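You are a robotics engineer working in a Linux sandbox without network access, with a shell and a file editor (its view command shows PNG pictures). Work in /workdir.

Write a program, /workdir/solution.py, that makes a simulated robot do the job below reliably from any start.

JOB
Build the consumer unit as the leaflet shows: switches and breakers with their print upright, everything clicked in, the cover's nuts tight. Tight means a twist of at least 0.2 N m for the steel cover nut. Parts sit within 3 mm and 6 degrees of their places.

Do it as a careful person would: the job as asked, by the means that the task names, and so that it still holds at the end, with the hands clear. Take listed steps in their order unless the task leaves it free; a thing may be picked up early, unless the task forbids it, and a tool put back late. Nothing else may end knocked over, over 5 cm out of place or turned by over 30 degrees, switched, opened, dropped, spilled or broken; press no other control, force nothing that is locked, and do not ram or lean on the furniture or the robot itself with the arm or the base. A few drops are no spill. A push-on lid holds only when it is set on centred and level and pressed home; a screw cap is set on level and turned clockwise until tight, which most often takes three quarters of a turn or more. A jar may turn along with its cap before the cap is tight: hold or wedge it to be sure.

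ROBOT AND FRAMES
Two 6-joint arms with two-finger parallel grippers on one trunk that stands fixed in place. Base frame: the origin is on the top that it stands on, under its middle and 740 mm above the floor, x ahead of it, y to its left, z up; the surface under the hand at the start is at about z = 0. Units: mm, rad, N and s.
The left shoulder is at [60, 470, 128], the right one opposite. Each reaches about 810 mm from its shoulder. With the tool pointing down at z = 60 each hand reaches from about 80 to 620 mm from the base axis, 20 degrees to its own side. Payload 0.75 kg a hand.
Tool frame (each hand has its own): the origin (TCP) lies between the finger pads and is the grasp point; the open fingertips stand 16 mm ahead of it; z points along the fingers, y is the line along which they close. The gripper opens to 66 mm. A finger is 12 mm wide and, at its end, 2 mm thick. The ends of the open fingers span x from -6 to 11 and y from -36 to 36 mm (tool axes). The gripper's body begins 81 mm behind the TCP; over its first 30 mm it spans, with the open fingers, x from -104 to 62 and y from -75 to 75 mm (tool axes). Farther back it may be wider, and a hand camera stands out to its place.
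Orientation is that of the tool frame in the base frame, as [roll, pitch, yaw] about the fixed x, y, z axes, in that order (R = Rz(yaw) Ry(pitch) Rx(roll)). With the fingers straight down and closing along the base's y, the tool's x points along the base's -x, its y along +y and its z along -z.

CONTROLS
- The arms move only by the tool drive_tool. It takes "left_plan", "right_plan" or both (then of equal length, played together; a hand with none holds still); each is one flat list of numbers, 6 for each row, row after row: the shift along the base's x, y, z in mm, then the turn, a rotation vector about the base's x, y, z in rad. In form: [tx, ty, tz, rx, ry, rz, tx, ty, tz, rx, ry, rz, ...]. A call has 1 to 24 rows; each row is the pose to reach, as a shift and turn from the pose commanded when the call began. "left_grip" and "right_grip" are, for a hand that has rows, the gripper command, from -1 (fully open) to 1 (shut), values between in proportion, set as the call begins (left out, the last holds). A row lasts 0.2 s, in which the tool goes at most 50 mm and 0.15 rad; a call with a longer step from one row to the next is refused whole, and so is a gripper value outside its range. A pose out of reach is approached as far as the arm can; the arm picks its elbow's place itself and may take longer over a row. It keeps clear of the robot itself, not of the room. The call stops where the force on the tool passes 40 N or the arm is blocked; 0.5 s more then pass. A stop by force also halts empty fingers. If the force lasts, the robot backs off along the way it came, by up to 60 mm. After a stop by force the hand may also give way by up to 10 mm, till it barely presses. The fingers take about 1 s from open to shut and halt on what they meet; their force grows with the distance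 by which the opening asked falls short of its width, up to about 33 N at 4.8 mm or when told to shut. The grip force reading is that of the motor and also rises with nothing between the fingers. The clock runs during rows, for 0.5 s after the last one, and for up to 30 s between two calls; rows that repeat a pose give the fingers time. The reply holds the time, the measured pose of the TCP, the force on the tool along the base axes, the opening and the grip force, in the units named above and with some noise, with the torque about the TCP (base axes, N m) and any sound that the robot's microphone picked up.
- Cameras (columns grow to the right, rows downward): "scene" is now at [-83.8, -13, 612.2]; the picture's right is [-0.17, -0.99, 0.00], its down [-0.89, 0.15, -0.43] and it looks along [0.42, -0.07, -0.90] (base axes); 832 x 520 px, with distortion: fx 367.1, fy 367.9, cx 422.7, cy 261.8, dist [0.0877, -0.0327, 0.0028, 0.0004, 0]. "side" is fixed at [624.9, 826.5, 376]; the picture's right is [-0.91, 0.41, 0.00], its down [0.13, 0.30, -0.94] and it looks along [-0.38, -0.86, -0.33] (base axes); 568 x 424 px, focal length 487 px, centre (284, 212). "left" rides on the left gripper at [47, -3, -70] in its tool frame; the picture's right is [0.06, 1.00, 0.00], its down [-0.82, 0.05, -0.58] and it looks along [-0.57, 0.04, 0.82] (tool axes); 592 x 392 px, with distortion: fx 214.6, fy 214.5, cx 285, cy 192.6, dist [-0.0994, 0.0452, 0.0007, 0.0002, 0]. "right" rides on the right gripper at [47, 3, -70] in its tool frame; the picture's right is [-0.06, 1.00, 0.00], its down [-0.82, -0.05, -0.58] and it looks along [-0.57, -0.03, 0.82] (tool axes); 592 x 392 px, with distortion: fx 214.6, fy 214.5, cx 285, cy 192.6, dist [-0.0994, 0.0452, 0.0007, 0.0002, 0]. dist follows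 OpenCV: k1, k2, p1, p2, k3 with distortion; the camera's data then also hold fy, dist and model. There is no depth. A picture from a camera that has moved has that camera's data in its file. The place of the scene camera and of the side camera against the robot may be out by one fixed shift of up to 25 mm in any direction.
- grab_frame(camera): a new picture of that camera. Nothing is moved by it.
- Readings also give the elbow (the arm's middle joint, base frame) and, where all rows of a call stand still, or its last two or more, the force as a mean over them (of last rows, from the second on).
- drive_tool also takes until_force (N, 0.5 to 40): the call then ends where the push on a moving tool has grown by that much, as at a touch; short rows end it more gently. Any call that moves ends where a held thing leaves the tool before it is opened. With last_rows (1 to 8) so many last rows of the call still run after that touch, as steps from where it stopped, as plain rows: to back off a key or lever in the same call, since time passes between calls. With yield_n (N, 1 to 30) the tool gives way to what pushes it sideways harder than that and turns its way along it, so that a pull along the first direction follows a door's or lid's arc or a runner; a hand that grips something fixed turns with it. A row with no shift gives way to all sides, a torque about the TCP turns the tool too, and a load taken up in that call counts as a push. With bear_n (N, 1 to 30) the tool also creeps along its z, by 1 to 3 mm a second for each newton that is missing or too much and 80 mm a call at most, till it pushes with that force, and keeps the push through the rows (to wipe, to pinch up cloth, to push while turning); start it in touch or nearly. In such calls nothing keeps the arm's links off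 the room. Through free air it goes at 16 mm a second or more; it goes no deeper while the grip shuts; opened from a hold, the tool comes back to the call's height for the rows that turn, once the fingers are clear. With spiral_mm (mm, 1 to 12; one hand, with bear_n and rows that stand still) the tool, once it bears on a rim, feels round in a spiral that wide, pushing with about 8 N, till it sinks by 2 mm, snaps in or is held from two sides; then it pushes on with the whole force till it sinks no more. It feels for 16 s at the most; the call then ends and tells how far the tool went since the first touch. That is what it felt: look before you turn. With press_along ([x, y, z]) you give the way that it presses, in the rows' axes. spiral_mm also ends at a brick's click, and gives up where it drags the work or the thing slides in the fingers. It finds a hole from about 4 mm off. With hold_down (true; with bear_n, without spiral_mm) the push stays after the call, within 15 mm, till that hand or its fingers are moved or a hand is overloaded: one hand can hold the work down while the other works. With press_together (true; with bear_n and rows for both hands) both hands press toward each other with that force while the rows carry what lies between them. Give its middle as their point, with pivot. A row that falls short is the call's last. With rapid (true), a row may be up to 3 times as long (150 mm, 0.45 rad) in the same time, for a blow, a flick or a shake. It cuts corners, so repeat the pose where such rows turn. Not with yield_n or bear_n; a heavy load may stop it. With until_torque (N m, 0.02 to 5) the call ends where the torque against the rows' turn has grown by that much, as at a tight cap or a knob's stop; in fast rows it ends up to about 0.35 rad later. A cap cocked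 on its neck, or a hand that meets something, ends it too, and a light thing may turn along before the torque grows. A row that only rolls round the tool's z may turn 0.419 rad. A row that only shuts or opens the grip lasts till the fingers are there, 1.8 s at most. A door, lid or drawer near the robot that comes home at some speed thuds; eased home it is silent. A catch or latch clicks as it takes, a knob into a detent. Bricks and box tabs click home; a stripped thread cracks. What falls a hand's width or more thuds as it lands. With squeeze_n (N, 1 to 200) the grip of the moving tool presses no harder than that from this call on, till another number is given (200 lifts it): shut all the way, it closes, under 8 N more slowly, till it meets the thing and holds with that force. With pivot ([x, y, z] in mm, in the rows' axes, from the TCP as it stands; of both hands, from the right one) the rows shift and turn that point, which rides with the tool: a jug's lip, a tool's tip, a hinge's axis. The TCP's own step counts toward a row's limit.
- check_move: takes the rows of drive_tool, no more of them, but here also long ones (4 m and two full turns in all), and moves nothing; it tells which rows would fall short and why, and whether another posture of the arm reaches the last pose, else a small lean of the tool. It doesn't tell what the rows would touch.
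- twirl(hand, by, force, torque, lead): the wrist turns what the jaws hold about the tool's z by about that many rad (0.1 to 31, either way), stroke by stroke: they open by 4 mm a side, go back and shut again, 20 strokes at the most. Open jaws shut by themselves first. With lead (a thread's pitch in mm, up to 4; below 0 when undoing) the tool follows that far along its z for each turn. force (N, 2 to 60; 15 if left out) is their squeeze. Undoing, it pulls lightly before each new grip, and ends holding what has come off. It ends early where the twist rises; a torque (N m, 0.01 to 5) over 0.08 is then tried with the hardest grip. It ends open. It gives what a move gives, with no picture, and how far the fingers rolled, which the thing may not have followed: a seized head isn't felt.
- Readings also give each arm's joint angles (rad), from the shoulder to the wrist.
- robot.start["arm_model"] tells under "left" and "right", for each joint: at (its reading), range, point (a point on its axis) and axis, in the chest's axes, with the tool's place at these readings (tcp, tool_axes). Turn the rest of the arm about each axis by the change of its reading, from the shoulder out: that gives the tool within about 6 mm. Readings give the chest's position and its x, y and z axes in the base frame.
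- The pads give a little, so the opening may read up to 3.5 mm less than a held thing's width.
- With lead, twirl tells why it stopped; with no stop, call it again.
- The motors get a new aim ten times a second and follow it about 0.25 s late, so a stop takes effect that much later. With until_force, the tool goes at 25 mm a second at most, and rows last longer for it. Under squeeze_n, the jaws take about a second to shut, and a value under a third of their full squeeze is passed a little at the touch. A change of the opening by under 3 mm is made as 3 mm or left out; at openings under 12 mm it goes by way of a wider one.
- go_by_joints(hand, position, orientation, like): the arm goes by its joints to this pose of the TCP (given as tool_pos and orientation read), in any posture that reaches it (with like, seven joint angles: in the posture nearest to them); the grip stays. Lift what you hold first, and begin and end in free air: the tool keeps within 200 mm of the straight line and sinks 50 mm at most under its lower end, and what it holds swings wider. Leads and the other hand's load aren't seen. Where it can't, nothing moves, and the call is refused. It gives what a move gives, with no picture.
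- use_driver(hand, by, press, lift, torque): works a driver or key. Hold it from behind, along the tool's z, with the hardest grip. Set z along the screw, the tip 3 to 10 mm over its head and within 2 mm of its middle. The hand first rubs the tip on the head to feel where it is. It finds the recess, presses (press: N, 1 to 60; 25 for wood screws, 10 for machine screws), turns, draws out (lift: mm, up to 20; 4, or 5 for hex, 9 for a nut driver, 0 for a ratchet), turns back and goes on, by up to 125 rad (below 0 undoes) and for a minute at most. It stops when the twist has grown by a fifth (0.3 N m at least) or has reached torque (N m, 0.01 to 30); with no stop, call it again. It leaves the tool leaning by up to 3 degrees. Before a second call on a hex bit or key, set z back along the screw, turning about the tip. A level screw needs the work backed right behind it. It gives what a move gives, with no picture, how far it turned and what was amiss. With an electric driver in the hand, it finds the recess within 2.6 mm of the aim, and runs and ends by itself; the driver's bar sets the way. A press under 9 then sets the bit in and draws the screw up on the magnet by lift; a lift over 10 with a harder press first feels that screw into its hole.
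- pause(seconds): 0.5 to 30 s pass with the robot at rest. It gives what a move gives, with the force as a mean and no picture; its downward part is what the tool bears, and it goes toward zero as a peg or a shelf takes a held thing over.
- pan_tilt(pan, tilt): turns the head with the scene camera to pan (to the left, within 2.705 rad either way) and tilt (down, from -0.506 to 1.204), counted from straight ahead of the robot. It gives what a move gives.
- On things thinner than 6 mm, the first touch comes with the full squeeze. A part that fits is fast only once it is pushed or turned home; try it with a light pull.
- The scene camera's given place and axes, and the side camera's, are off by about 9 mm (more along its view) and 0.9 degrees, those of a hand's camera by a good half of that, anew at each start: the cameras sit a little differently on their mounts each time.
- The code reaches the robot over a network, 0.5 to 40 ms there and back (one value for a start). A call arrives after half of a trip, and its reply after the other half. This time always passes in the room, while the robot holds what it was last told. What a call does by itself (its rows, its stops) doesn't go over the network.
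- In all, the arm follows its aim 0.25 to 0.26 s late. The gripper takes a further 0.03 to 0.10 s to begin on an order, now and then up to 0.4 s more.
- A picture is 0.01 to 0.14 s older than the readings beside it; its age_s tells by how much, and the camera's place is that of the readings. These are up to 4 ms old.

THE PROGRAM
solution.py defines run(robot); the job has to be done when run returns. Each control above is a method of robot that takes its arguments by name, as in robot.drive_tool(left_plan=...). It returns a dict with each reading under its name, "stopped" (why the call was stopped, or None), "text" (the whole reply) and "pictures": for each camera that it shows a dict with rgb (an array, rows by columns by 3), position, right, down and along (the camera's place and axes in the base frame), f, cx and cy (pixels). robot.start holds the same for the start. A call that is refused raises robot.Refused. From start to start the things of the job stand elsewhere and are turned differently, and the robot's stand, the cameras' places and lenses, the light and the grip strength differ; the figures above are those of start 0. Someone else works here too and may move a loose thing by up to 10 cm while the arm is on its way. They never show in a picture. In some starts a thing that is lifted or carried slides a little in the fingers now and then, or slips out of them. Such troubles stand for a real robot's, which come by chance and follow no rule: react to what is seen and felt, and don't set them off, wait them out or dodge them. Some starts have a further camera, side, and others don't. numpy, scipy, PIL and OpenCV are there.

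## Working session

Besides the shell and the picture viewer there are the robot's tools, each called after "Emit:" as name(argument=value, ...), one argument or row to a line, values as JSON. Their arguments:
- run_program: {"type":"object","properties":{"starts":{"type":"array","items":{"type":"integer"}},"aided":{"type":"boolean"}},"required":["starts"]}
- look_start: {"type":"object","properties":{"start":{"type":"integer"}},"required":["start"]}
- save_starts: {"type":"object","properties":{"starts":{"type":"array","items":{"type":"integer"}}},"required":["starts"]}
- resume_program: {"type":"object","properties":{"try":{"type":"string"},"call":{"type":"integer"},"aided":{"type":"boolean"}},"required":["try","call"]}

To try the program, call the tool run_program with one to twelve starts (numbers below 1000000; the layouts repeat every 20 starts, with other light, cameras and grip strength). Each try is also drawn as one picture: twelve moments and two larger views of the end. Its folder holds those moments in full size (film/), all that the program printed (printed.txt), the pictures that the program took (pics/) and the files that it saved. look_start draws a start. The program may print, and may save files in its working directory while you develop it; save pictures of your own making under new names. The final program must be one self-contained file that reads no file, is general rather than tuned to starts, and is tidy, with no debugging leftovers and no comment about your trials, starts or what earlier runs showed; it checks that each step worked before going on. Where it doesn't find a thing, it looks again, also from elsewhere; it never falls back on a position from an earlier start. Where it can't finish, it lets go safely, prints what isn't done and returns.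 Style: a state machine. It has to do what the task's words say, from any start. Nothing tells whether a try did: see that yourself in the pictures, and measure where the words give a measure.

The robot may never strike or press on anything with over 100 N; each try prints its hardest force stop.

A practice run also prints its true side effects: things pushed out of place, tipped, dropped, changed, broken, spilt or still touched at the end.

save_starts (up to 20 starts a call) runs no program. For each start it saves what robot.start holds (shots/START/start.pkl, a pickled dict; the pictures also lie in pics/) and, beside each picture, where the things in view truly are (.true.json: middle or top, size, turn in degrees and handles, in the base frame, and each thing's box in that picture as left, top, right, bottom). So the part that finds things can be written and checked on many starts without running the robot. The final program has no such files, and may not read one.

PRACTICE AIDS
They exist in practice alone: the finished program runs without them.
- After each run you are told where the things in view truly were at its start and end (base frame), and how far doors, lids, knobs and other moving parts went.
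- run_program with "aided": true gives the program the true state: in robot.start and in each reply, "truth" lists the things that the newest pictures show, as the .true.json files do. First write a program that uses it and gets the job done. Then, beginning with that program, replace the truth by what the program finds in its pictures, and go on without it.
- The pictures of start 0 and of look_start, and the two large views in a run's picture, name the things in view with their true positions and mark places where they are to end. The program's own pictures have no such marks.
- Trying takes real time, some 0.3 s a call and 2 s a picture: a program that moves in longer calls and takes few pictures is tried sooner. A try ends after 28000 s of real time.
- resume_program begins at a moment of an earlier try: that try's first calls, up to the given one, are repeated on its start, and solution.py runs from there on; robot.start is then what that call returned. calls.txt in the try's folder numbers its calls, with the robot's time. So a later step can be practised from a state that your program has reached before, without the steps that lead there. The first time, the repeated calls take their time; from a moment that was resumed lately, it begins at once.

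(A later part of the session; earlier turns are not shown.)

```bash
cd /workdir; ls; ls src dev tmp | head -120; wc -l src/*.py; cat solution.py; cat dev/x_probe.py
```

```text
dev
pics
runs
shots
solution.py
src
start0
tmp
dev:
__pycache__
cases.py
ckpt.py
devrun.py
ed.py
hooks.py
k0.py
k1.py
mk.py
mock.py
mont.py
pf.py
pm.py
replay.py
watch.py
x_probe.py
x_stage.py
x_survey.py
x_survey_replay.py

src:
a_geometry.py
b_solids.py
c0_arm.py
c1_gripper.py
c2_parts.py
c3_kinds.py
d_vision.py
e_belief.py
f_view.py
g_room.py
h_plan.py
i_arm.py
j_job.py

tmp:
a.png
b.png
bars.pkl
cal.pkl
cal.py
cal2.py
cases_013_start0.pkl
cases_013_start1.pkl
cases_013_start12.pkl
cases_013_start17.pkl
cases_013_start19.pkl
cases_013_start3.pkl
cases_013_start6.pkl
cases_013_start8.pkl
ckpt_1.pkl
ckpt_3.pkl
col.pkl
col.py
col2.py
d1.txt
d2.txt
det.py
e1.txt
e2.txt
ex1.py
ex2.py
ex3.py
ex4.py
fb.pkl
fb.py
fbar.py
ff.py
fgr.py
fm.py
fmat.py
fmod.pkl
fmod.py
fmod2.py
fnut.py
fs.py
lag.py
leaf.py
m0.png
m1.png
m1.txt
m2.png
m2.txt
m3.png
mem.py
mock0.txt
mock1.txt
mock10.txt
mock12.txt
mock15.txt
mock17.txt
mock19.txt
mock2.txt
mock3.txt
mock6.txt
mock8.txt
prof.py
rect.py
scene.pkl
scene0.pkl
scene1.pkl
scene10.pkl
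scene12.pkl
scene15.pkl
scene17.pkl
scene19.pkl
scene2.pkl
scene3.pkl
scene6.pkl
scene8.pkl
sv.py
sv_012_start1.txt
sv_012_start10.txt
sv_012_start12.txt
sv_012_start15.txt
sv_012_start17.txt
sv_012_start19.txt
sv_012_start2.txt
sv_012_start3.txt
   126 src/a_geometry.py
   158 src/b_solids.py
    73 src/c0_arm.py
    68 src/c1_gripper.py
    88 src/c2_parts.py
   113 src/c3_kinds.py
   324 src/d_vision.py
   101 src/e_belief.py
   294 src/f_view.py
   132 src/g_room.py
   159 src/h_plan.py
   261 src/i_arm.py
   270 src/j_job.py
  2167 total
import sys
sys.path.insert(0, '/workdir/dev')
import devrun
def run(robot):
    devrun.main(robot, '/workdir/dev/x_probe.py', 2400)
import ckpt
def experiment(robot):
    job,state=ckpt.load(globals(),robot); scene,rig=job.scene,job.rig; arm,thing,base=job.move.arm,job.thing,job.scene.base
    def rel():
        base.loosen(spread(1,0.5)); job.watch(arm,[base]); print('   rel',fs(difference(inverse(base.pose)@thing.pose,job.steps[0][1])),in_base(thing),arm.force)
    if START==3:
        rel()
        for h in (4,4,6,8):
            arm.glide([shifted(arm.tool.pose,h*UP)],4,False); rel()
        return
    job.tighten=lambda: None; job.seat(); rel()
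    q0=arm.linkage.q.copy(); arm.bear(q0,thing.middle,-4*UP); rel()
    def roll(to,**k):
        q=joints_for(arm.side,arm.commanded); n=math.ceil(abs(to-q[5])/0.4); rows=[]
        for part in np.array_split(np.linspace(q[5],to,n+1)[1:],math.ceil(n/7)):
            Ts=[Posture(arm.side,[*q[:5],r]).tool for r in part]
            r=rig.call('drive_tool',**{arm.side+'_plan':np.ravel([difference(T,arm.commanded) for T in Ts]).tolist()},**k); arm.commanded=arm.reading if r['stopped'] else Ts[-1]
            print('     roll %.2f lag %.3f'%(arm.linkage.q[5],part[-1]-arm.linkage.q[5]),'tq',r[arm.side+'_ft_torque'],'pos',arm.tool.pose[:3,3],'w',arm.opening,'t',r['t'])
            if r['stopped']: return True
    for i in range(9):
        stop=roll(2.8,until_torque=0.25); rel()
        if stop: break
        arm.bear(arm.linkage.q,thing.middle,0*UP); arm.jaws(40); roll(-2.8); arm.jaws(0); thing.put(inverse(arm.tool.pose)@pose(None,(*arm.tool.pose[:2,3],arm.tool.pose[2,3]-21)),spread(2,2),arm.tool); arm.bear(arm.linkage.q,thing.middle,-4*UP); rel()
```

Emit:
resume_program(
  try="013_start3",
  call=42,
  aided=true,
)

```text
start 3: the program ran to its end; ended at 72 s after 9 calls; force stops 0; side effects: cu bus is still touched; picture: runs/014_start3/film.png
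truly, at the start (base frame, mm): consumer unit base middle [419.0, -64.0, 52.0], turned -91.0 degrees; orange busbar middle [215.0, -228.0, 16.0], turned 39.0 degrees; white front cover middle [410.0, -366.0, 43.0], turned 95.0 degrees; cable grommet middle [542.0, 242.0, 20.0], turned 4.0 degrees; cable grommet middle [306.0, 355.0, 20.0], turned 89.0 degrees; blue neutral bar middle [207.0, -30.0, 14.0], turned 30.0 degrees; green earth bar middle [230.0, 73.0, 15.0], turned 166.0 degrees; red main switch middle [205.0, 229.0, 25.0], turned 177.0 degrees; black trip switch middle [240.0, 326.0, 27.0], turned -174.0 degrees; yellow breaker middle [372.0, 227.0, 46.0], turned -91.0 degrees; yellow breaker middle [371.0, 127.0, 46.0], turned -91.0 degrees; blue breaker middle [374.0, 327.0, 46.0], turned -91.0 degrees; blue breaker middle [372.0, 177.0, 46.0], turned -91.0 degrees; green breaker middle [373.0, 277.0, 46.0], turned -91.0 degrees; green breaker middle [497.0, 180.0, 46.0], turned -91.0 degrees; grey blanking module middle [220.0, -108.0, 18.0], turned 175.0 degrees
truly, at the end (base frame, mm): consumer unit base middle [419.0, -64.0, 52.0], turned -91.0 degrees; orange busbar middle [376.0, -80.0, 47.0], turned 89.0 degrees; white front cover middle [410.0, -366.0, 43.0], turned 95.0 degrees; cable grommet middle [542.0, 242.0, 20.0], turned 4.0 degrees; cable grommet middle [306.0, 355.0, 20.0], turned 89.0 degrees; blue neutral bar middle [207.0, -30.0, 14.0], turned 30.0 degrees; green earth bar middle [230.0, 73.0, 15.0], turned 166.0 degrees; red main switch middle [205.0, 229.0, 25.0], turned 177.0 degrees; black trip switch middle [240.0, 326.0, 27.0], turned -174.0 degrees; yellow breaker middle [372.0, 227.0, 46.0], turned -91.0 degrees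; yellow breaker middle [371.0, 127.0, 46.0], turned -91.0 degrees; blue breaker middle [374.0, 327.0, 46.0], turned -91.0 degrees; blue breaker middle [372.0, 177.0, 46.0], turned -91.0 degrees; green breaker middle [373.0, 277.0, 46.0], turned -91.0 degrees; green breaker middle [497.0, 180.0, 46.0], turned -91.0 degrees; grey blanking module middle [220.0, -108.0, 18.0], turned 175.0 degrees
```

```bash
cd /workdir; cat src/a_geometry.py src/b_solids.py src/c0_arm.py
```

```text
"""Builds the consumer unit that the leaflet shows.

The parts are found by fitting solid models to the edges in the pictures; the same fits calibrate
the soft arms while they work. A planner strings picks, hand-overs and set-downs together until a
hand holds a part the way it goes in, and a state machine carries that out and checks each step.
Lengths are in mm, angles in rad, poses are 4 x 4 matrices.
"""
import collections
import functools
import itertools
import math
from math import pi, radians

import cv2
import numpy as np
from numpy.linalg import norm
from scipy.sparse import csr_matrix
from scipy.sparse.csgraph import dijkstra
from scipy.spatial import ConvexHull
from scipy.spatial.transform import Rotation

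cv2.setNumThreads(1)


# ---------------------------------------------------------------- poses

UP = np.array([0.0, 0.0, 1.0])


def rot_x(a):
    c, s = math.cos(a), math.sin(a)
    return np.array([[1, 0, 0], [0, c, -s], [0, s, c]])


def rot_y(a):
    c, s = math.cos(a), math.sin(a)
    return np.array([[c, 0, s], [0, 1, 0], [-s, 0, c]])


def rot_z(a):
    c, s = math.cos(a), math.sin(a)
    return np.array([[c, -s, 0], [s, c, 0], [0, 0, 1]])


def rot(vector):
    return cv2.Rodrigues(np.asarray(vector, float))[0]


def turn_of(R):
    """The rotation vector of a rotation matrix."""
    v = np.array([R[2, 1] - R[1, 2], R[0, 2] - R[2, 0], R[1, 0] - R[0, 1]]) / 2
    s, c = norm(v), (R[0, 0] + R[1, 1] + R[2, 2] - 1) / 2
    if c < -0.9:
        return Rotation.from_matrix(R[:3, :3]).as_rotvec()
    return v * (math.atan2(s, c) / s) if s > 1e-9 else v


def pose(R=None, p=(0, 0, 0)):
    T = np.eye(4)
    if R is not None:
        T[:3, :3] = R
    T[:3, 3] = p
    return T


def inverse(T):
    return pose(T[:3, :3].T, -T[:3, :3].T @ T[:3, 3])


def apply(T, points):
    return np.asarray(points, float) @ T[:3, :3].T + T[:3, 3]


def shifted(T, by):
    return pose(T[:3, :3], T[:3, 3] + by)


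def nudged(T, step):
    """T shifted by step[:3] and turned about its own origin by step[3:], in the outer axes."""
    return pose(rot(step[3:]) @ T[:3, :3], T[:3, 3] + step[:3])


def difference(A, B):
    """The step that nudges B into A."""
    return np.concatenate([A[:3, 3] - B[:3, 3], turn_of(A[:3, :3] @ B[:3, :3].T)])


def sizes(shift, turn):
    """A step's six sizes, from mm and degrees."""
    return np.concatenate([np.ones(3) * shift, np.radians(np.ones(3) * turn)])


def spread(shift, turn):
    """A pose's covariance from its standard deviations, in mm and degrees."""
    return np.diag(sizes(shift, turn) ** 2)


def blend(A, B, share):
    return nudged(A, difference(B, A) * share)


def skew(v):
    return np.array([[0, -v[2], v[1]], [v[2], 0, -v[0]], [-v[1], v[0], 0]])


def unit(v):
    return v / (norm(v, axis=-1, keepdims=True) + 1e-12)


def wrapped(a):
    return (a + pi) % (2 * pi) - pi


def heading(v):
    return math.atan2(v[1], v[0])


def rot_between(a, b):
    """The shortest rotation that takes the direction a to b."""
    axis = np.cross(a, b)
    return rot(unit(axis) * math.atan2(norm(axis), np.dot(a, b)))


def thinned(points, pitch):
    """One of the points from each cube of that size."""
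    return points[np.unique(np.round(points / pitch), axis=0, return_index=True)[1]]


# ---------------------------------------------------------------- solid models

# A material's look under white light: the logs of red and of blue over green, how far these may
# stray, the range of its brightest channel, and how telling it is.
MATERIALS = {
    'white': (0.00, 0.00, 0.05, 80, 300, 1),
    'grey': (-0.02, 0.04, 0.045, 50, 200, 1),
    'rail': (0.01, 0.00, 0.05, 60, 185, 1),
    'black': (0.00, 0.03, 0.055, 0, 75, 1.5),
    'steel': (0.02, 0.00, 0.06, 30, 300, 1),
    'brass': (0.16, -0.52, 0.18, 45, 300, 1.5),
    'copper': (0.45, -0.35, 0.17, 40, 300, 1.5),
    'orange': (0.62, -0.52, 0.15, 55, 300, 2),
    'red': (0.95, -0.10, 0.22, 50, 300, 3),
    'yellow': (0.15, -1.10, 0.26, 105, 300, 3),
    'green': (-0.68, -0.45, 0.19, 35, 240, 2),
    'blue': (-0.40, 0.55, 0.12, 55, 300, 2),
    'mat': (-0.17, 0.21, 0.05, 35, 185, 0),
    'wood': (0.15, -0.33, 0.09, 50, 300, 0),
    'robot': (0.00, 0.00, 0.12, 0, 135, 0),
}
MATERIAL = {name: i for i, name in enumerate(MATERIALS)}
LOOKS = np.array(list(MATERIALS.values()), np.float32)
NOTHING = -1


def box(x, y, z, material):
    return np.array(list(itertools.product(x, y, z)), float), material


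def slab(x, profile, material):
    """A convex profile in y and z, drawn out along x."""
    return np.array([(a, y, z) for a in x for y, z in profile], float), material


def lathe(x, y, profile, material, sides=20):
    """A convex profile of radius and z, turned about the upright through x, y."""
    angles = np.arange(sides) * 2 * pi / sides
    wider = 1 + (pi / sides) ** 2 / 3
    return np.array([(x + r * wider * math.cos(a), y + r * wider * math.sin(a), z)
                     for r, z in profile for a in angles]), material


def ring(x, y, profile, material, sides=16):
    angles = np.arange(sides + 1) * 2 * pi / sides
    wider = 1 + (pi / sides) ** 2 / 3
    return [(np.array([(x + r * wider * math.cos(a), y + r * wider * math.sin(a), z)
                       for r, z in profile for a in angles[i:i + 2]]), material) for i in range(sides)]


def blocks_of(solids):
    """The lowest and highest corner of each solid that is more than a coat of paint."""
    return np.array([(corners.min(0), corners.max(0)) for corners, _ in solids if np.ptp(corners, axis=0).min() > 1.5])


def facets(corners):
    """The planes, the edges and the triangles of a convex solid."""
    hull = ConvexHull(corners)
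    planes, of_triangle = [], []
    for equation in hull.equations:
        same = [i for i, p in enumerate(planes) if np.abs(p - equation).max() < 1e-5]
        of_triangle.append(same[0] if same else len(planes))
        if not same:
            planes.append(equation)
    edges = []
    for i, (triangle, neighbours) in enumerate(zip(hull.simplices, hull.neighbors)):
        for k, j in enumerate(neighbours):
            if i < j and of_triangle[i] != of_triangle[j]:
                edges.append((corners[np.delete(triangle, k)], hull.equations[i, :3], hull.equations[j, :3]))
    return np.array(planes), edges, [(corners[t], e[:3]) for t, e in zip(hull.simplices, hull.equations)]


class Shape:
    """A union of convex solids, with points spread over its edges, its faces and lines drawn on top."""

    def __init__(self, solids, pitch=1.2, lowest=-np.inf, lines=()):
        def strewn(a, b, left, right):
            n = max(1, round(norm(b - a) / pitch))
            return [(*(a + (b - a) * (i + 0.5) / n), *((b - a) / n), *left, *right) for i in range(n)]

        planes, first, paint, face_rows = [], [], [], []
        edge_rows = [row for ends in lines for row in strewn(*np.array(ends, float), UP, UP)]
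        draw = np.random.default_rng(0)
        for corners, material in solids:
            own, edges, triangles = facets(corners)
            first.append(len(paint))
            planes.append(own)
            paint += [MATERIAL[material]] * len(own)
            for ends, left, right in edges:
                edge_rows += strewn(*ends, left, right)
            for (a, b, c), normal in triangles:
                n = int(norm(np.cross(b - a, c - a)) / 2 / (2.5 * pitch) ** 2 + draw.random())
                face_rows += [(*p, *normal, MATERIAL[material])
                              for p in draw.dirichlet((1, 1, 1), n) @ np.array([a, b, c])]
        self.solids = solids
        self.planes = np.vstack(planes).astype(np.float32)
        self.first, self.paint = np.array(first), np.array(paint)
        self.corners = np.vstack([corners for corners, _ in solids])
        self.low, self.high = self.corners.min(0), self.corners.max(0)
        self.middle, self.radius = (self.low + self.high) / 2, norm(self.high - self.low) / 2
        self.solid_middle = np.array([(c.min(0) + c.max(0)) / 2 for c, _ in solids])
        self.solid_radius = np.array([norm(c.max(0) - c.min(0)) / 2 for c, _ in solids])
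        self.hull = self.corners[ConvexHull(self.corners).vertices]
        edge_rows, face_rows = np.array(edge_rows), np.array(face_rows)
        edge_rows = edge_rows[(self.distance(edge_rows[:, :3]) > -0.05) & (edge_rows[:, 2] > lowest)]
        face_rows = face_rows[self.distance(face_rows[:, :3] + 0.05 * face_rows[:, 3:6]) > 0]
        # Any first few of the face points are a fair sample, with more than their share on small patches.
        counts = np.bincount(face_rows[:, 6].astype(int))[face_rows[:, 6].astype(int)]
        face_rows = face_rows[np.argsort(draw.random(len(face_rows)) * counts ** 0.5)]
        self.edge, self.run, self.left, self.right = np.split(edge_rows, 4, axis=1)
        self.drawn = (self.left == self.right).all(1)
        self.sharp = self.drawn | ((self.left * self.right).sum(1) < math.cos(radians(28)))
        self.edge_lot = np.arange(len(self.edge)) * 0.6180339887 % 1
        self.face, self.face_normal = face_rows[:, :3], face_rows[:, 3:6]
        self.face_paint, self.face_area = face_rows[:, 6].astype(int), (2.5 * pitch) ** 2

    def distance(self, points):
        """Roughly how far points lie outside the shape; below zero inside."""
        return functools.reduce(np.minimum, ((planes[:, :3] @ points.T + planes[:, 3:]).max(0)
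                                             for planes in np.split(self.planes, self.first[1:])))

    def cast(self, eye, rays):
        """Where unit rays from the eye first meet the shape: the distance and the plane."""
        depth, plane = np.full(len(rays), np.inf, np.float32), np.zeros(len(rays), int)
        offset = self.solid_middle - eye
        along = rays @ offset.T
        near = ((offset ** 2).sum(1) - along ** 2 < self.solid_radius ** 2) & (along > -self.solid_radius)
        ends = np.append(self.first[1:], len(self.planes))
        heights = self.planes[:, :3] @ eye + self.planes[:, 3]
        for k in np.flatnonzero(near.any(0)):
            which, own = np.flatnonzero(near[:, k]), slice(self.first[k], ends[k])
            slope = self.planes[own, :3] @ rays[which].T + 1e-12
            at = -heights[own, None] / slope
            entering = np.where(slope < 0, at, -np.inf)
            enter, leave = entering.max(0), np.where(slope > 0, at, np.inf).min(0)
            hit = (enter < leave) & (enter > 0) & (enter < depth[which])
            depth[which[hit]] = enter[hit]
            plane[which[hit]] = entering[:, hit].argmax(0) + self.first[k]
        return depth, plane


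def cast(placed, rays):
    """Casts unit rays from a camera into shapes placed in its frame: distance, material, normal."""
    depth, paint = np.full(len(rays), np.inf, np.float32), np.full(len(rays), NOTHING)
    normal = np.zeros((len(rays), 3))
    for shape, T in placed:
        middle = apply(T, shape.middle)
        along = rays @ middle
        which = np.flatnonzero((middle @ middle - along ** 2 < shape.radius ** 2) & (along > -shape.radius))
        if len(which):
            reach, plane = shape.cast(-T[:3, :3].T @ T[:3, 3], rays[which] @ T[:3, :3])
            nearer = reach < depth[which]
            which, plane = which[nearer], plane[nearer]
            depth[which], paint[which] = reach[nearer], shape.paint[plane]
            normal[which] = shape.planes[plane, :3] @ T[:3, :3].T
    return depth, paint, normal


# ---------------------------------------------------------------- the arms' kinematics

SHOULDERS = {'left': np.array([60.0, 470.0, 128.3]), 'right': np.array([60.0, -470.0, 128.3])}
UPPER_ARM, FOREARM, HAND = np.array([60.0, 0.0, 300.0]), 300.0, 199.7
TOOL_AXES = np.array([[0.0, 0, 1], [0, 1, 0], [-1, 0, 0]])
# The joint angles used here: inside the joints' ranges, and away from a straight elbow or wrist.
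LOWEST = np.array([-2.0, -1.6, 0.52, -2.9, 0.3, -2.92])
HIGHEST = np.array([2.0, 1.15, 2.95, 2.9, 2.1, 2.92])


def turns(angles, axis):
    """Rotation matrices about the x, y or z axis for an array of angles."""
    R = np.zeros(np.shape(angles) + (3, 3))
    i, j = (axis + 1) % 3, (axis + 2) % 3
    R[..., axis, axis], R[..., i, i], R[..., j, i] = 1, np.cos(angles), np.sin(angles)
    R[..., j, j], R[..., i, j] = R[..., i, i], -R[..., j, i]
    return R


class Posture:
    """Where an arm's joints and tool are at the joint angles q, or at an array of them."""

    def __init__(self, side, q):
        q = np.moveaxis(np.asarray(q, float), -1, 0)
        upper = turns(q[0], 2) @ turns(q[1], 1)
        fore = upper @ turns(q[2] - pi / 2, 1)
        hand = fore @ turns(q[3], 0) @ turns(q[4], 1)
        self.shoulder = SHOULDERS[side] + 0 * upper[..., 0]
        self.elbow = self.shoulder + upper @ UPPER_ARM
        self.wrist = self.elbow + fore[..., 0] * FOREARM
        self.forearm = fore
        self.axes = [UP, upper[..., 1], upper[..., 1], fore[..., 0], hand[..., 1], hand[..., 0]]
        self.tool = np.zeros(q.shape[1:] + (4, 4))
        self.tool[..., :3, :3] = hand @ turns(q[5], 0) @ TOOL_AXES
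        self.tool[..., :3, 3], self.tool[..., 3, 3] = self.wrist + hand[..., 0] * HAND, 1

    def jacobian(self, point):
        """How a point that rides on the tool shifts and turns with each joint."""
        pivots = np.array([self.shoulder, self.shoulder, self.elbow, self.wrist, self.wrist, self.wrist])
        return np.hstack([np.cross(self.axes, point - pivots), self.axes]).T

    def loads(self):
        """The torques, in N m, that the arm's own weight puts on its joints."""
        links = ((2, 8, (self.shoulder + self.elbow) / 2), (4, 8, (self.elbow + self.wrist) / 2),
                 (6, 6, self.wrist + 70 * self.tool[:3, 2] - 8 * self.tool[:3, 0]))
        return sum(-weight * self.jacobian(middle)[2] * (np.arange(6) < joints) for joints, weight, middle in links) / 1000


def joints_for(side, tools):
    """The joint angles, elbow up, for a pose of the tool or an array of them."""
    wrist = tools[..., :3, 3] - HAND * tools[..., :3, 2] - SHOULDERS[side]
    reach, upper = norm(wrist, axis=-1), norm(UPPER_ARM)
    waist = np.arctan2(wrist[..., 1], wrist[..., 0])
    rise = np.arcsin(wrist[..., 2] / reach) + np.arccos(np.clip(
        (upper ** 2 + reach ** 2 - FOREARM ** 2) / (2 * upper * reach), -1, 1))
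    pitch = np.arccos(np.clip((reach ** 2 - upper ** 2 - FOREARM ** 2) / (2 * upper * FOREARM), -1, 1)) - rise
    shoulder = math.atan2(UPPER_ARM[2], UPPER_ARM[0]) - rise
    rest = turns(-pitch, 1) @ turns(-waist, 2) @ tools[..., :3, :3] @ TOOL_AXES.T
    return np.stack([waist, shoulder, pitch - shoulder + pi / 2, np.arctan2(rest[..., 1, 0], -rest[..., 2, 0]),
                     np.arccos(np.clip(rest[..., 0, 0], -1, 1)), np.arctan2(rest[..., 0, 1], rest[..., 0, 2])], -1)


def leeway(q):
    """How far joint angles are from the ends of their ranges, and the hand from the forearm; below zero outside."""
    folded = HIGHEST[4] + 0.45 * np.minimum(np.cos(q[..., 5]), 0) - q[..., 4]
    return np.minimum(np.minimum(q - LOWEST, HIGHEST - q).min(-1), folded)


def pointing(facing, lean=0.0):
    """A tool that points down, its camera looking along a heading, its fingers leaning that way."""
    return rot_z(facing) @ rot_y(-lean) @ np.diag([-1.0, 1.0, -1.0])
```

```bash
cd /workdir; cat src/c1_gripper.py src/c2_parts.py src/c3_kinds.py
```

```text
# ---------------------------------------------------------------- the gripper, in its tool frame

TIP = np.array([2.5, 0.0, 16.0])
OPEN = 66.0
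SIDES = (-1, 1)


def finger_solids(opening):
    """Both fingers: two struts each that meet in the tip, and the root behind them."""
    apex = [(0.8, 0.1, 16), (0.8, 1.0, 16), (0.8, 1.85, -1.5), (0.8, 7.9, -1.5)]
    struts = [apex + [(7.6, 0.1, 16), (7.6, 1.0, 16), (17.35, 5.3, -36), (17.65, 24.5, -36),
                      (7.8, 5.3, -36), (7.8, 24.5, -36)],
              apex + [(-2.6, 0.1, 16), (-2.6, 1.0, 16), (-21.3, 5.2, -36), (-21.3, 20.8, -36),
                      (-10.8, 5.2, -36), (-10.8, 20.8, -36)]]
    roots = [[(x, y, z) for y in (5.3, 26.5) for x, z in outline] for outline in (
        ((7.8, -36), (17.5, -36), (24.5, -43), (27, -51), (25, -59), (18, -62)),
        ((-10.8, -36), (-21.3, -36), (-27, -52), (-25, -60), (-18, -62)),
        ((-20, -57), (20, -57), (-20, -78), (20, -78)))]
    return [((np.array(corners) + (0, opening / 2, 0)) * (1, side, 1), 'robot')
            for side in (1, -1) for corners in struts + roots]


@functools.lru_cache(maxsize=None)
def finger_shape(opening):
    return Shape(finger_solids(opening), pitch=0.7, lowest=-31)


def fingers(opening):
    return finger_shape(round(opening * 2) / 2)


# The rail, the motor, the blind housing and the camera.
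HAND_BODY = [box((-30, 20), (-76, 76), (-108, -76), 'robot'), box((-38, 22), (-25, 25), (-200, -105), 'robot'),
             box((-106, -36), (-23, 23), (-140, -86), 'robot'), box((20, 64), (-17, 17), (-102, -64), 'robot')]
HAND_SHAPE = Shape(HAND_BODY, pitch=10)
FOREARM_SHAPE = Shape([box((-40, FOREARM + 35), (-42, 42), (-32, 32), 'robot')], pitch=20)


def finger_section(back):
    """A finger's extent in x, and outward from its tip's inner face, that far behind its tip."""
    return ((max(-2.6 - 0.36 * back, -27), 7.6 + 0.19 * back + 9 * (back > 55)),
            (min(0.1 * back, 5.3), min(1 + 0.42 * back, 26.5)))


@functools.lru_cache(maxsize=None)
def hand_beads(opening):
    """Spheres, as rows of x, y, z and radius, that stand for the hand where it must keep clear of things."""
    beads = []
    for back, side in itertools.product((0, 5, 11, 18, 26, 35, 45, 56, 68), SIDES):
        (x0, x1), (y0, y1), r = *finger_section(back), 0.07 * back
        beads += [(x, side * (opening / 2 + y), TIP[2] - back, r)
                  for x in np.linspace(x0 + r, x1 - r, 3) for y in (y0 + r, y1 - r)]
    for corners, _ in HAND_BODY:
        counts = np.round(np.ptp(corners, axis=0) / 24).astype(int)
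        cell = np.ptp(corners, axis=0) / counts
        beads += [(*(corners.min(0) + cell * (np.array(i) + 0.5)), norm(cell) / 2) for i in np.ndindex(*counts)]
    return np.array(beads)


def hand_blocks(opening):
    """Boxes that stand for the hand where it is in the other hand's way."""
    solids = list(HAND_BODY)
    for (near, far), side in itertools.product(itertools.pairwise((0, 7, 15, 25, 38, 54, 94)), SIDES):
        x, y = finger_section(far)
        solids.append(box(x, (side * opening / 2, side * (opening / 2 + y[1])), (TIP[2] - near, TIP[2] - far), 'robot'))
    return blocks_of(solids)


# ---------------------------------------------------------------- the parts, z up from their undersides

MAT_TOP = 9.0
FLOOR = 4.3
BAR_SEATS = {'orange': (15.7, -41.9, 62), 'green': (54.9, 55.9, 40), 'blue': (-54.9, 55.9, 40)}
HOLES = ((-108, -52), (108, -52))
STUDS = ((-122, 0), (122, 0))


def bench_solids():
    """The mat, and the leaflet that leans on its stand."""
    c, s = math.cos(radians(60)), math.sin(radians(60))
    sheet = [(122 + a * c + b * s, 3 + a * s - b * c) for a in (0, 300) for b in (0, 3)]
    return [box((-428, 428), (-204, 324), (-0.2, 0), 'mat'), box((-428, 428), (-204, 324), (-MAT_TOP, -0.2), 'wood'),
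            slab((-210, 210), sheet, 'white')]


def base_solids():
    solids = [box((-140, 140), (-80, 80), (0, FLOOR), 'white'),
              box((-107.4, 107.4), (-16.75, 16.75), (FLOOR, 23.5), 'white'),
              box((-107.4, 107.4), (-16.75, 16.75), (23.5, 23.9), 'rail')]
    stop = ((99.6, 23.9), (107, 23.9), (107, 40), (102.6, 40), (99.6, 36.8))
    wall = ((0, FLOOR), (4, FLOOR), (4, 11.6), (1.8, 11.6), (0, 9.2))
    for s, stud, hole in zip(SIDES, STUDS, HOLES):
        solids += [box((-140, 140), (s * 80, s * 76.8), (0, 15.3), 'white'),
                   box((s * 140, s * 136.8), (-80, 80), (0, 15.3), 'white'),
                   (np.array([(s * x, y, z) for x, z in stop for y in (-15, 15)]), 'grey'),
                   lathe(*stud, [(7.1, FLOOR), (7.1, 63.5)], 'white'),
                   lathe(*stud, [(2.95, 63.5), (2.95, 83.3), (1.8, 85)], 'steel', 12),
                   lathe(*hole, [(10.6, FLOOR), (10.6, FLOOR + 0.3)], 'black', 16),
                   *ring(*hole, [(10.4, FLOOR), (14.3, FLOOR), (14.3, 10.4), (10.4, 10.4)], 'white')]
    for colour, (x, y, half) in BAR_SEATS.items():
        solids.append(box((x - half, x + half), (y - 4.9, y + 4.9), (FLOOR, FLOOR + 0.3), colour))
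        for s in SIDES:
            solids.append((np.array([(x + s * (half + 0.5 + a), y + b * 10.6, z) for a, z in wall for b in SIDES]), 'white'))
            solids += [slab((x + s * (half + 0.5), x + s * (half - 10.2)), [(y + b * (6.6 + a), z) for a, z in wall],
                            'white') for b in SIDES]
    return solids


def module_solids(colour, poles):
    """A breaker or switch with its print toward +y; with no colour, the blanking module."""
    half, body = 9 * poles - 0.35, 'white' if colour else 'grey'
    foot = ((18, 5.7), (41, 5.7), (18, 2.3), (19.8, 0), (41, 0))
    solids = [box((-half, half), (-41, 41), (5.7, 44), body),
              box((0.4 - half, half - 0.4), (-22.4, 22.4), (44, 66.2), body),
              *(slab((-half, half), [(s * y, z) for y, z in foot], body) for s in SIDES)]
    if colour:
        solids += [box((0.5 - half, half - 0.5), (-20.8, 4.2), (66.2, 66.4), colour),
                   box((3.3 - half, half - 3.3), (-14.6, -7.1), (66.2, 74.1), colour)]
        for s, x in itertools.product(SIDES, 18 * np.arange(poles) - 9 * (poles - 1)):
            solids += [lathe(x, s * 32.1, [(4.1, 44), (4.1, 44.3)], 'steel', 10),
                       box((x - 3.7, x + 3.7), (s * 41, s * 41.2), (21.8, 30.7), 'black')]
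    return solids


def bar_solids(colour):
    return [box((-40, 40), (-6, 6), (0, 15), colour), box((-36.3, 36.3), (-4.2, 4.2), (15, 24), 'brass'),
            *(lathe(9.2 * (i - 3.5), 0, [(2.5, 24), (2.5, 25.3)], 'steel', 8) for i in range(8))]


def busbar_solids():
    return [box((-62, 62), (-6, 6), (0, 13), 'orange'),
            *(box((x - 2.7, x + 2.7), (-3.6, 3.6), (13, 14), 'copper') for x in range(-54, 55, 18))]


def grommet_solids():
    return [lathe(0, 0, [(8.5, 0), (10, 1.5), (10, 6)], 'black'), lathe(0, 0, [(14, 6), (14, 17)], 'black', 24),
            lathe(0, 0, [(10.3, 17), (7.1, 21)], 'black')]


def nut_solids():
    return [lathe(0, 0, [(13.1, 0), (13.1, 11)], 'steel', 24), lathe(0, 0, [(3.4, -0.1), (3.4, 11.1)], 'black', 10)]


def cover_solids():
    handle = ((30, 3, 54), (27, 6, 54), (30, 3, 65), (27, 6, 65), (27, 3, 68), (27, 3, 51))
    solids = []
    for s, stud in zip(SIDES, STUDS):
        solids += [box((-140, 140), (s * 23.8, s * 80), (49, 51), 'white'),
                   box((s * 100.3, s * 140), (-23.8, 23.8), (49, 51), 'white'),
                   box((-140, 140), (s * 77, s * 80), (0, 49), 'white'),
                   box((s * 137, s * 140), (-77, 77), (0, 49), 'white'),
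                   (np.array([(a * x, s * 52 + b * y, z) for a in SIDES for b in SIDES for x, y, z in handle]), 'grey'),
                   lathe(*stud, [(3.75, 51), (3.75, 51.1)], 'black', 12)]
    return solids


X, Y, Z = np.eye(3)
Grip = collections.namedtuple('Grip', 'tool width seating')


def grips(point, closing, outward, leans, width, seats=False, rise=0, sink=0, tip=TIP):
    """Grips with the fingertips at a point, the hand leaning about the line that it closes along.

    A leaning hand holds the part farther out by up to rise, and reaches past the point by up to sink.
    """
    found = []
    for lean, flip in itertools.product(leans, SIDES):
        z, y = -rot(closing * radians(lean)) @ outward, flip * closing
        R = np.column_stack([np.cross(y, z), y, z])
        at = point + (outward * rise + z * sink) * abs(math.sin(radians(lean)))
        found.append(Grip(pose(R, at - R @ tip), width, (lean / 30) ** 2 if seats and abs(lean) <= 45 else np.inf))
    return found


def module_grips(poles):
    """Across the nose, which seats it; across its height and across its width, to move it."""
    found = grips((0, 0, 50.5), Y, Z, range(-90, 91, 15), 44.8, True, 7)
    for x, y in itertools.product(SIDES, SIDES):
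        found += grips((0, 31 * y, 22), Z, x * X, (-30, 0, 30), 44)
    for lean in range(0, 360, 45):
        outward = rot_x(radians(lean)) @ Z
        found += grips(np.array([0, 0, 28]) + 11 * outward, X, outward, [0], 18 * poles - 0.7)
    return found


def bar_grips(height, hold):
    """Across the middle, which seats it; across one end, to hand it over."""
    return grips((0, 0, hold), Y, Z, range(-45, 46, 15), 12, True, 1.5) \
        + grips((29, 0, 7), Y, Z, range(30, 181, 30), 12) + grips((-29, 0, 7), Y, Z, range(-180, -29, 30), 12) \
        + [grip for s in SIDES
           for grip in grips((28 * s, 0, height / 2), Z, X * s, (-90, -75, -60, -45, 45, 60, 75, 90), height)]


class Kind:
    """What the parts of one sort share: their shape, how they lie, and how they are held.

    ups and rare_ups are the directions that point up as they lie. same lists the turns that leave
    them the same. entry is the height over the seat at which they first meet what guides them in.
    """

    def __init__(self, name, shape, ups, rare_ups=(), halves=(), round_=False, grips=(), entry=0, proud=1):
        self.name, self.shape, self.round, self.grips = name, shape, round_, grips
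        self.entry, self.proud = entry, proud
        self.tolerance = sizes((0.7, 0.7, 1.5), (1.2, 1.2, 180 if round_ else 42 / shape.high[:2].max()))
        self.halves = [np.eye(3)] + [rot(axis * pi) for axis in halves]
        self.same = np.array([pose(R, shape.middle - R @ shape.middle) for half in self.halves
                              for R in turns(np.arange(24 if round_ else 1) * pi / 12, 2) @ half])
        self.blocks = blocks_of(shape.solids)
        self.beads = thinned(shape.edge[shape.sharp], 2 + shape.radius / 12)
        stances = []
        for i, up in enumerate([*ups, *rare_ups]):
            rest = rot_between(up, UP) if up[2] >= 0 else rot_x(pi)
            period = next(n for n in (1, 15, 30) if self.turn_between(rot_z(n * pi / 15) @ rest, rest) < 0.01)
            stances += [(rot_z(n * pi / 15) @ rest, i >= len(ups)) for n in range(period)]
        self.stances, self.rare = map(np.array, zip(*stances))
        self.heights = self.stances[:, 2] @ shape.middle - (self.stances[:, 2] @ shape.hull.T).min(1)

    def turn_between(self, A, B):
        """The least turn that makes two orientations look the same."""
        if self.round:
            return min(math.acos(np.clip(A[:, 2] @ B @ half[:, 2], -1, 1)) for half in self.halves)
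        return min(math.acos(np.clip((np.sum(A * (B @ half)) - 1) / 2, -1, 1)) for half in self.halves)

    def resting(self, R, middle, ground):
        """The pose with this orientation that has its middle over a point and touches the ground."""
        return pose(R, (*(middle[:2] - (R @ self.shape.middle)[:2]), ground - (self.shape.hull @ R[2]).min()))


def module(name, colour, poles):
    lying = [X, -X]
    return Kind(name, Shape(module_solids(colour, poles), 1.0), [Z] + lying * (poles - 1),
                lying * (2 - poles) + [Y, -Y], grips=module_grips(poles), entry=5)


def terminal_bar(name, colour):
    return Kind(name, Shape(bar_solids(colour), 0.8), [Z, Y], [-Z], [Z], grips=bar_grips(25, 9), entry=7.3)


BENCH = Kind('bench', Shape(bench_solids(), 3.0), [Z])
BASE = Kind('base', Shape(base_solids(), lines=[((x, -16, 23.9), (x, 16, 23.9)) for x in range(-81, 82, 18)]), [Z])
COVER = Kind('cover', Shape(cover_solids(), 1.5), [Z], halves=[Z], entry=29,
             grips=grips((0, -52, 56), Y, Z, range(-45, 46, 15), 12, True, 4))
GROMMET = Kind('grommet', Shape(grommet_solids(), 0.6), [Z, X], [-Z, unit(X + Z)], round_=True, entry=6,
               grips=grips((0, 0, 11), Y, Z, range(0, 181, 15), 28, True, 1.5, 2.5))
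NUT = Kind('nut', Shape(nut_solids(), 0.6), [Z], [X], [X], True, entry=18.7,
           grips=grips((0, 0, 5), Y, Z, [0], 26.2, True, tip=TIP * Z)
           + grips((0, 0, 5.5), Y, Z, range(15, 91, 15), 26.2, False, 1.5, 2))
BUSBAR = Kind('busbar', Shape(busbar_solids(), 0.8), [Z], [Y, -Z], [Z], grips=bar_grips(14, 6), entry=7.3)
EARTH_BAR, NEUTRAL_BAR = terminal_bar('earth bar', 'green'), terminal_bar('neutral bar', 'blue')
MAIN_SWITCH, TRIP_SWITCH = module('main switch', 'red', 2), module('trip switch', 'black', 2)
YELLOW, BLUE, GREEN = (module(f'{colour} breaker', colour, 1) for colour in ('yellow', 'blue', 'green'))
BLANK = Kind('blanking module', Shape(module_solids(None, 1), 1.0), [Z, X], [Y, -Z], [Z],
             grips=module_grips(1), entry=21)
BARS = (BUSBAR, EARTH_BAR, NEUTRAL_BAR)
MODULES = (MAIN_SWITCH, TRIP_SWITCH, YELLOW, BLUE, GREEN, BLANK)
# Kinds that are searched for together, and those that differ by the colour of their levers alone.
FAMILIES = ((BASE,), (COVER,), MODULES, (BUSBAR,), (EARTH_BAR,), (NEUTRAL_BAR,), (GROMMET, NUT))
TWINS = {kind: twins for twins in (MODULES[:2], MODULES[2:5]) for kind in twins}

# The leaflet's steps: a kind of part, and its seat in the base.
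STEPS = [(kind, pose(None, seat)) for kind, seat in (
    *((GROMMET, (*hole, FLOOR + 0.1)) for hole in HOLES),
    *((kind, (*seat[:2], FLOOR)) for kind, seat in zip(BARS, BAR_SEATS.values())),
    *((kind, (x, 0, 19)) for kind, x in ((MAIN_SWITCH, -81), (TRIP_SWITCH, -45), (YELLOW, -18), (YELLOW, 0), (BLUE, 18),
                                         (BLUE, 36), (GREEN, 54), (GREEN, 72), (BLANK, 90))),
    (COVER, (0, 0, 15.3)),
    *((NUT, (*stud, 66.3)) for stud in STUDS))]
```

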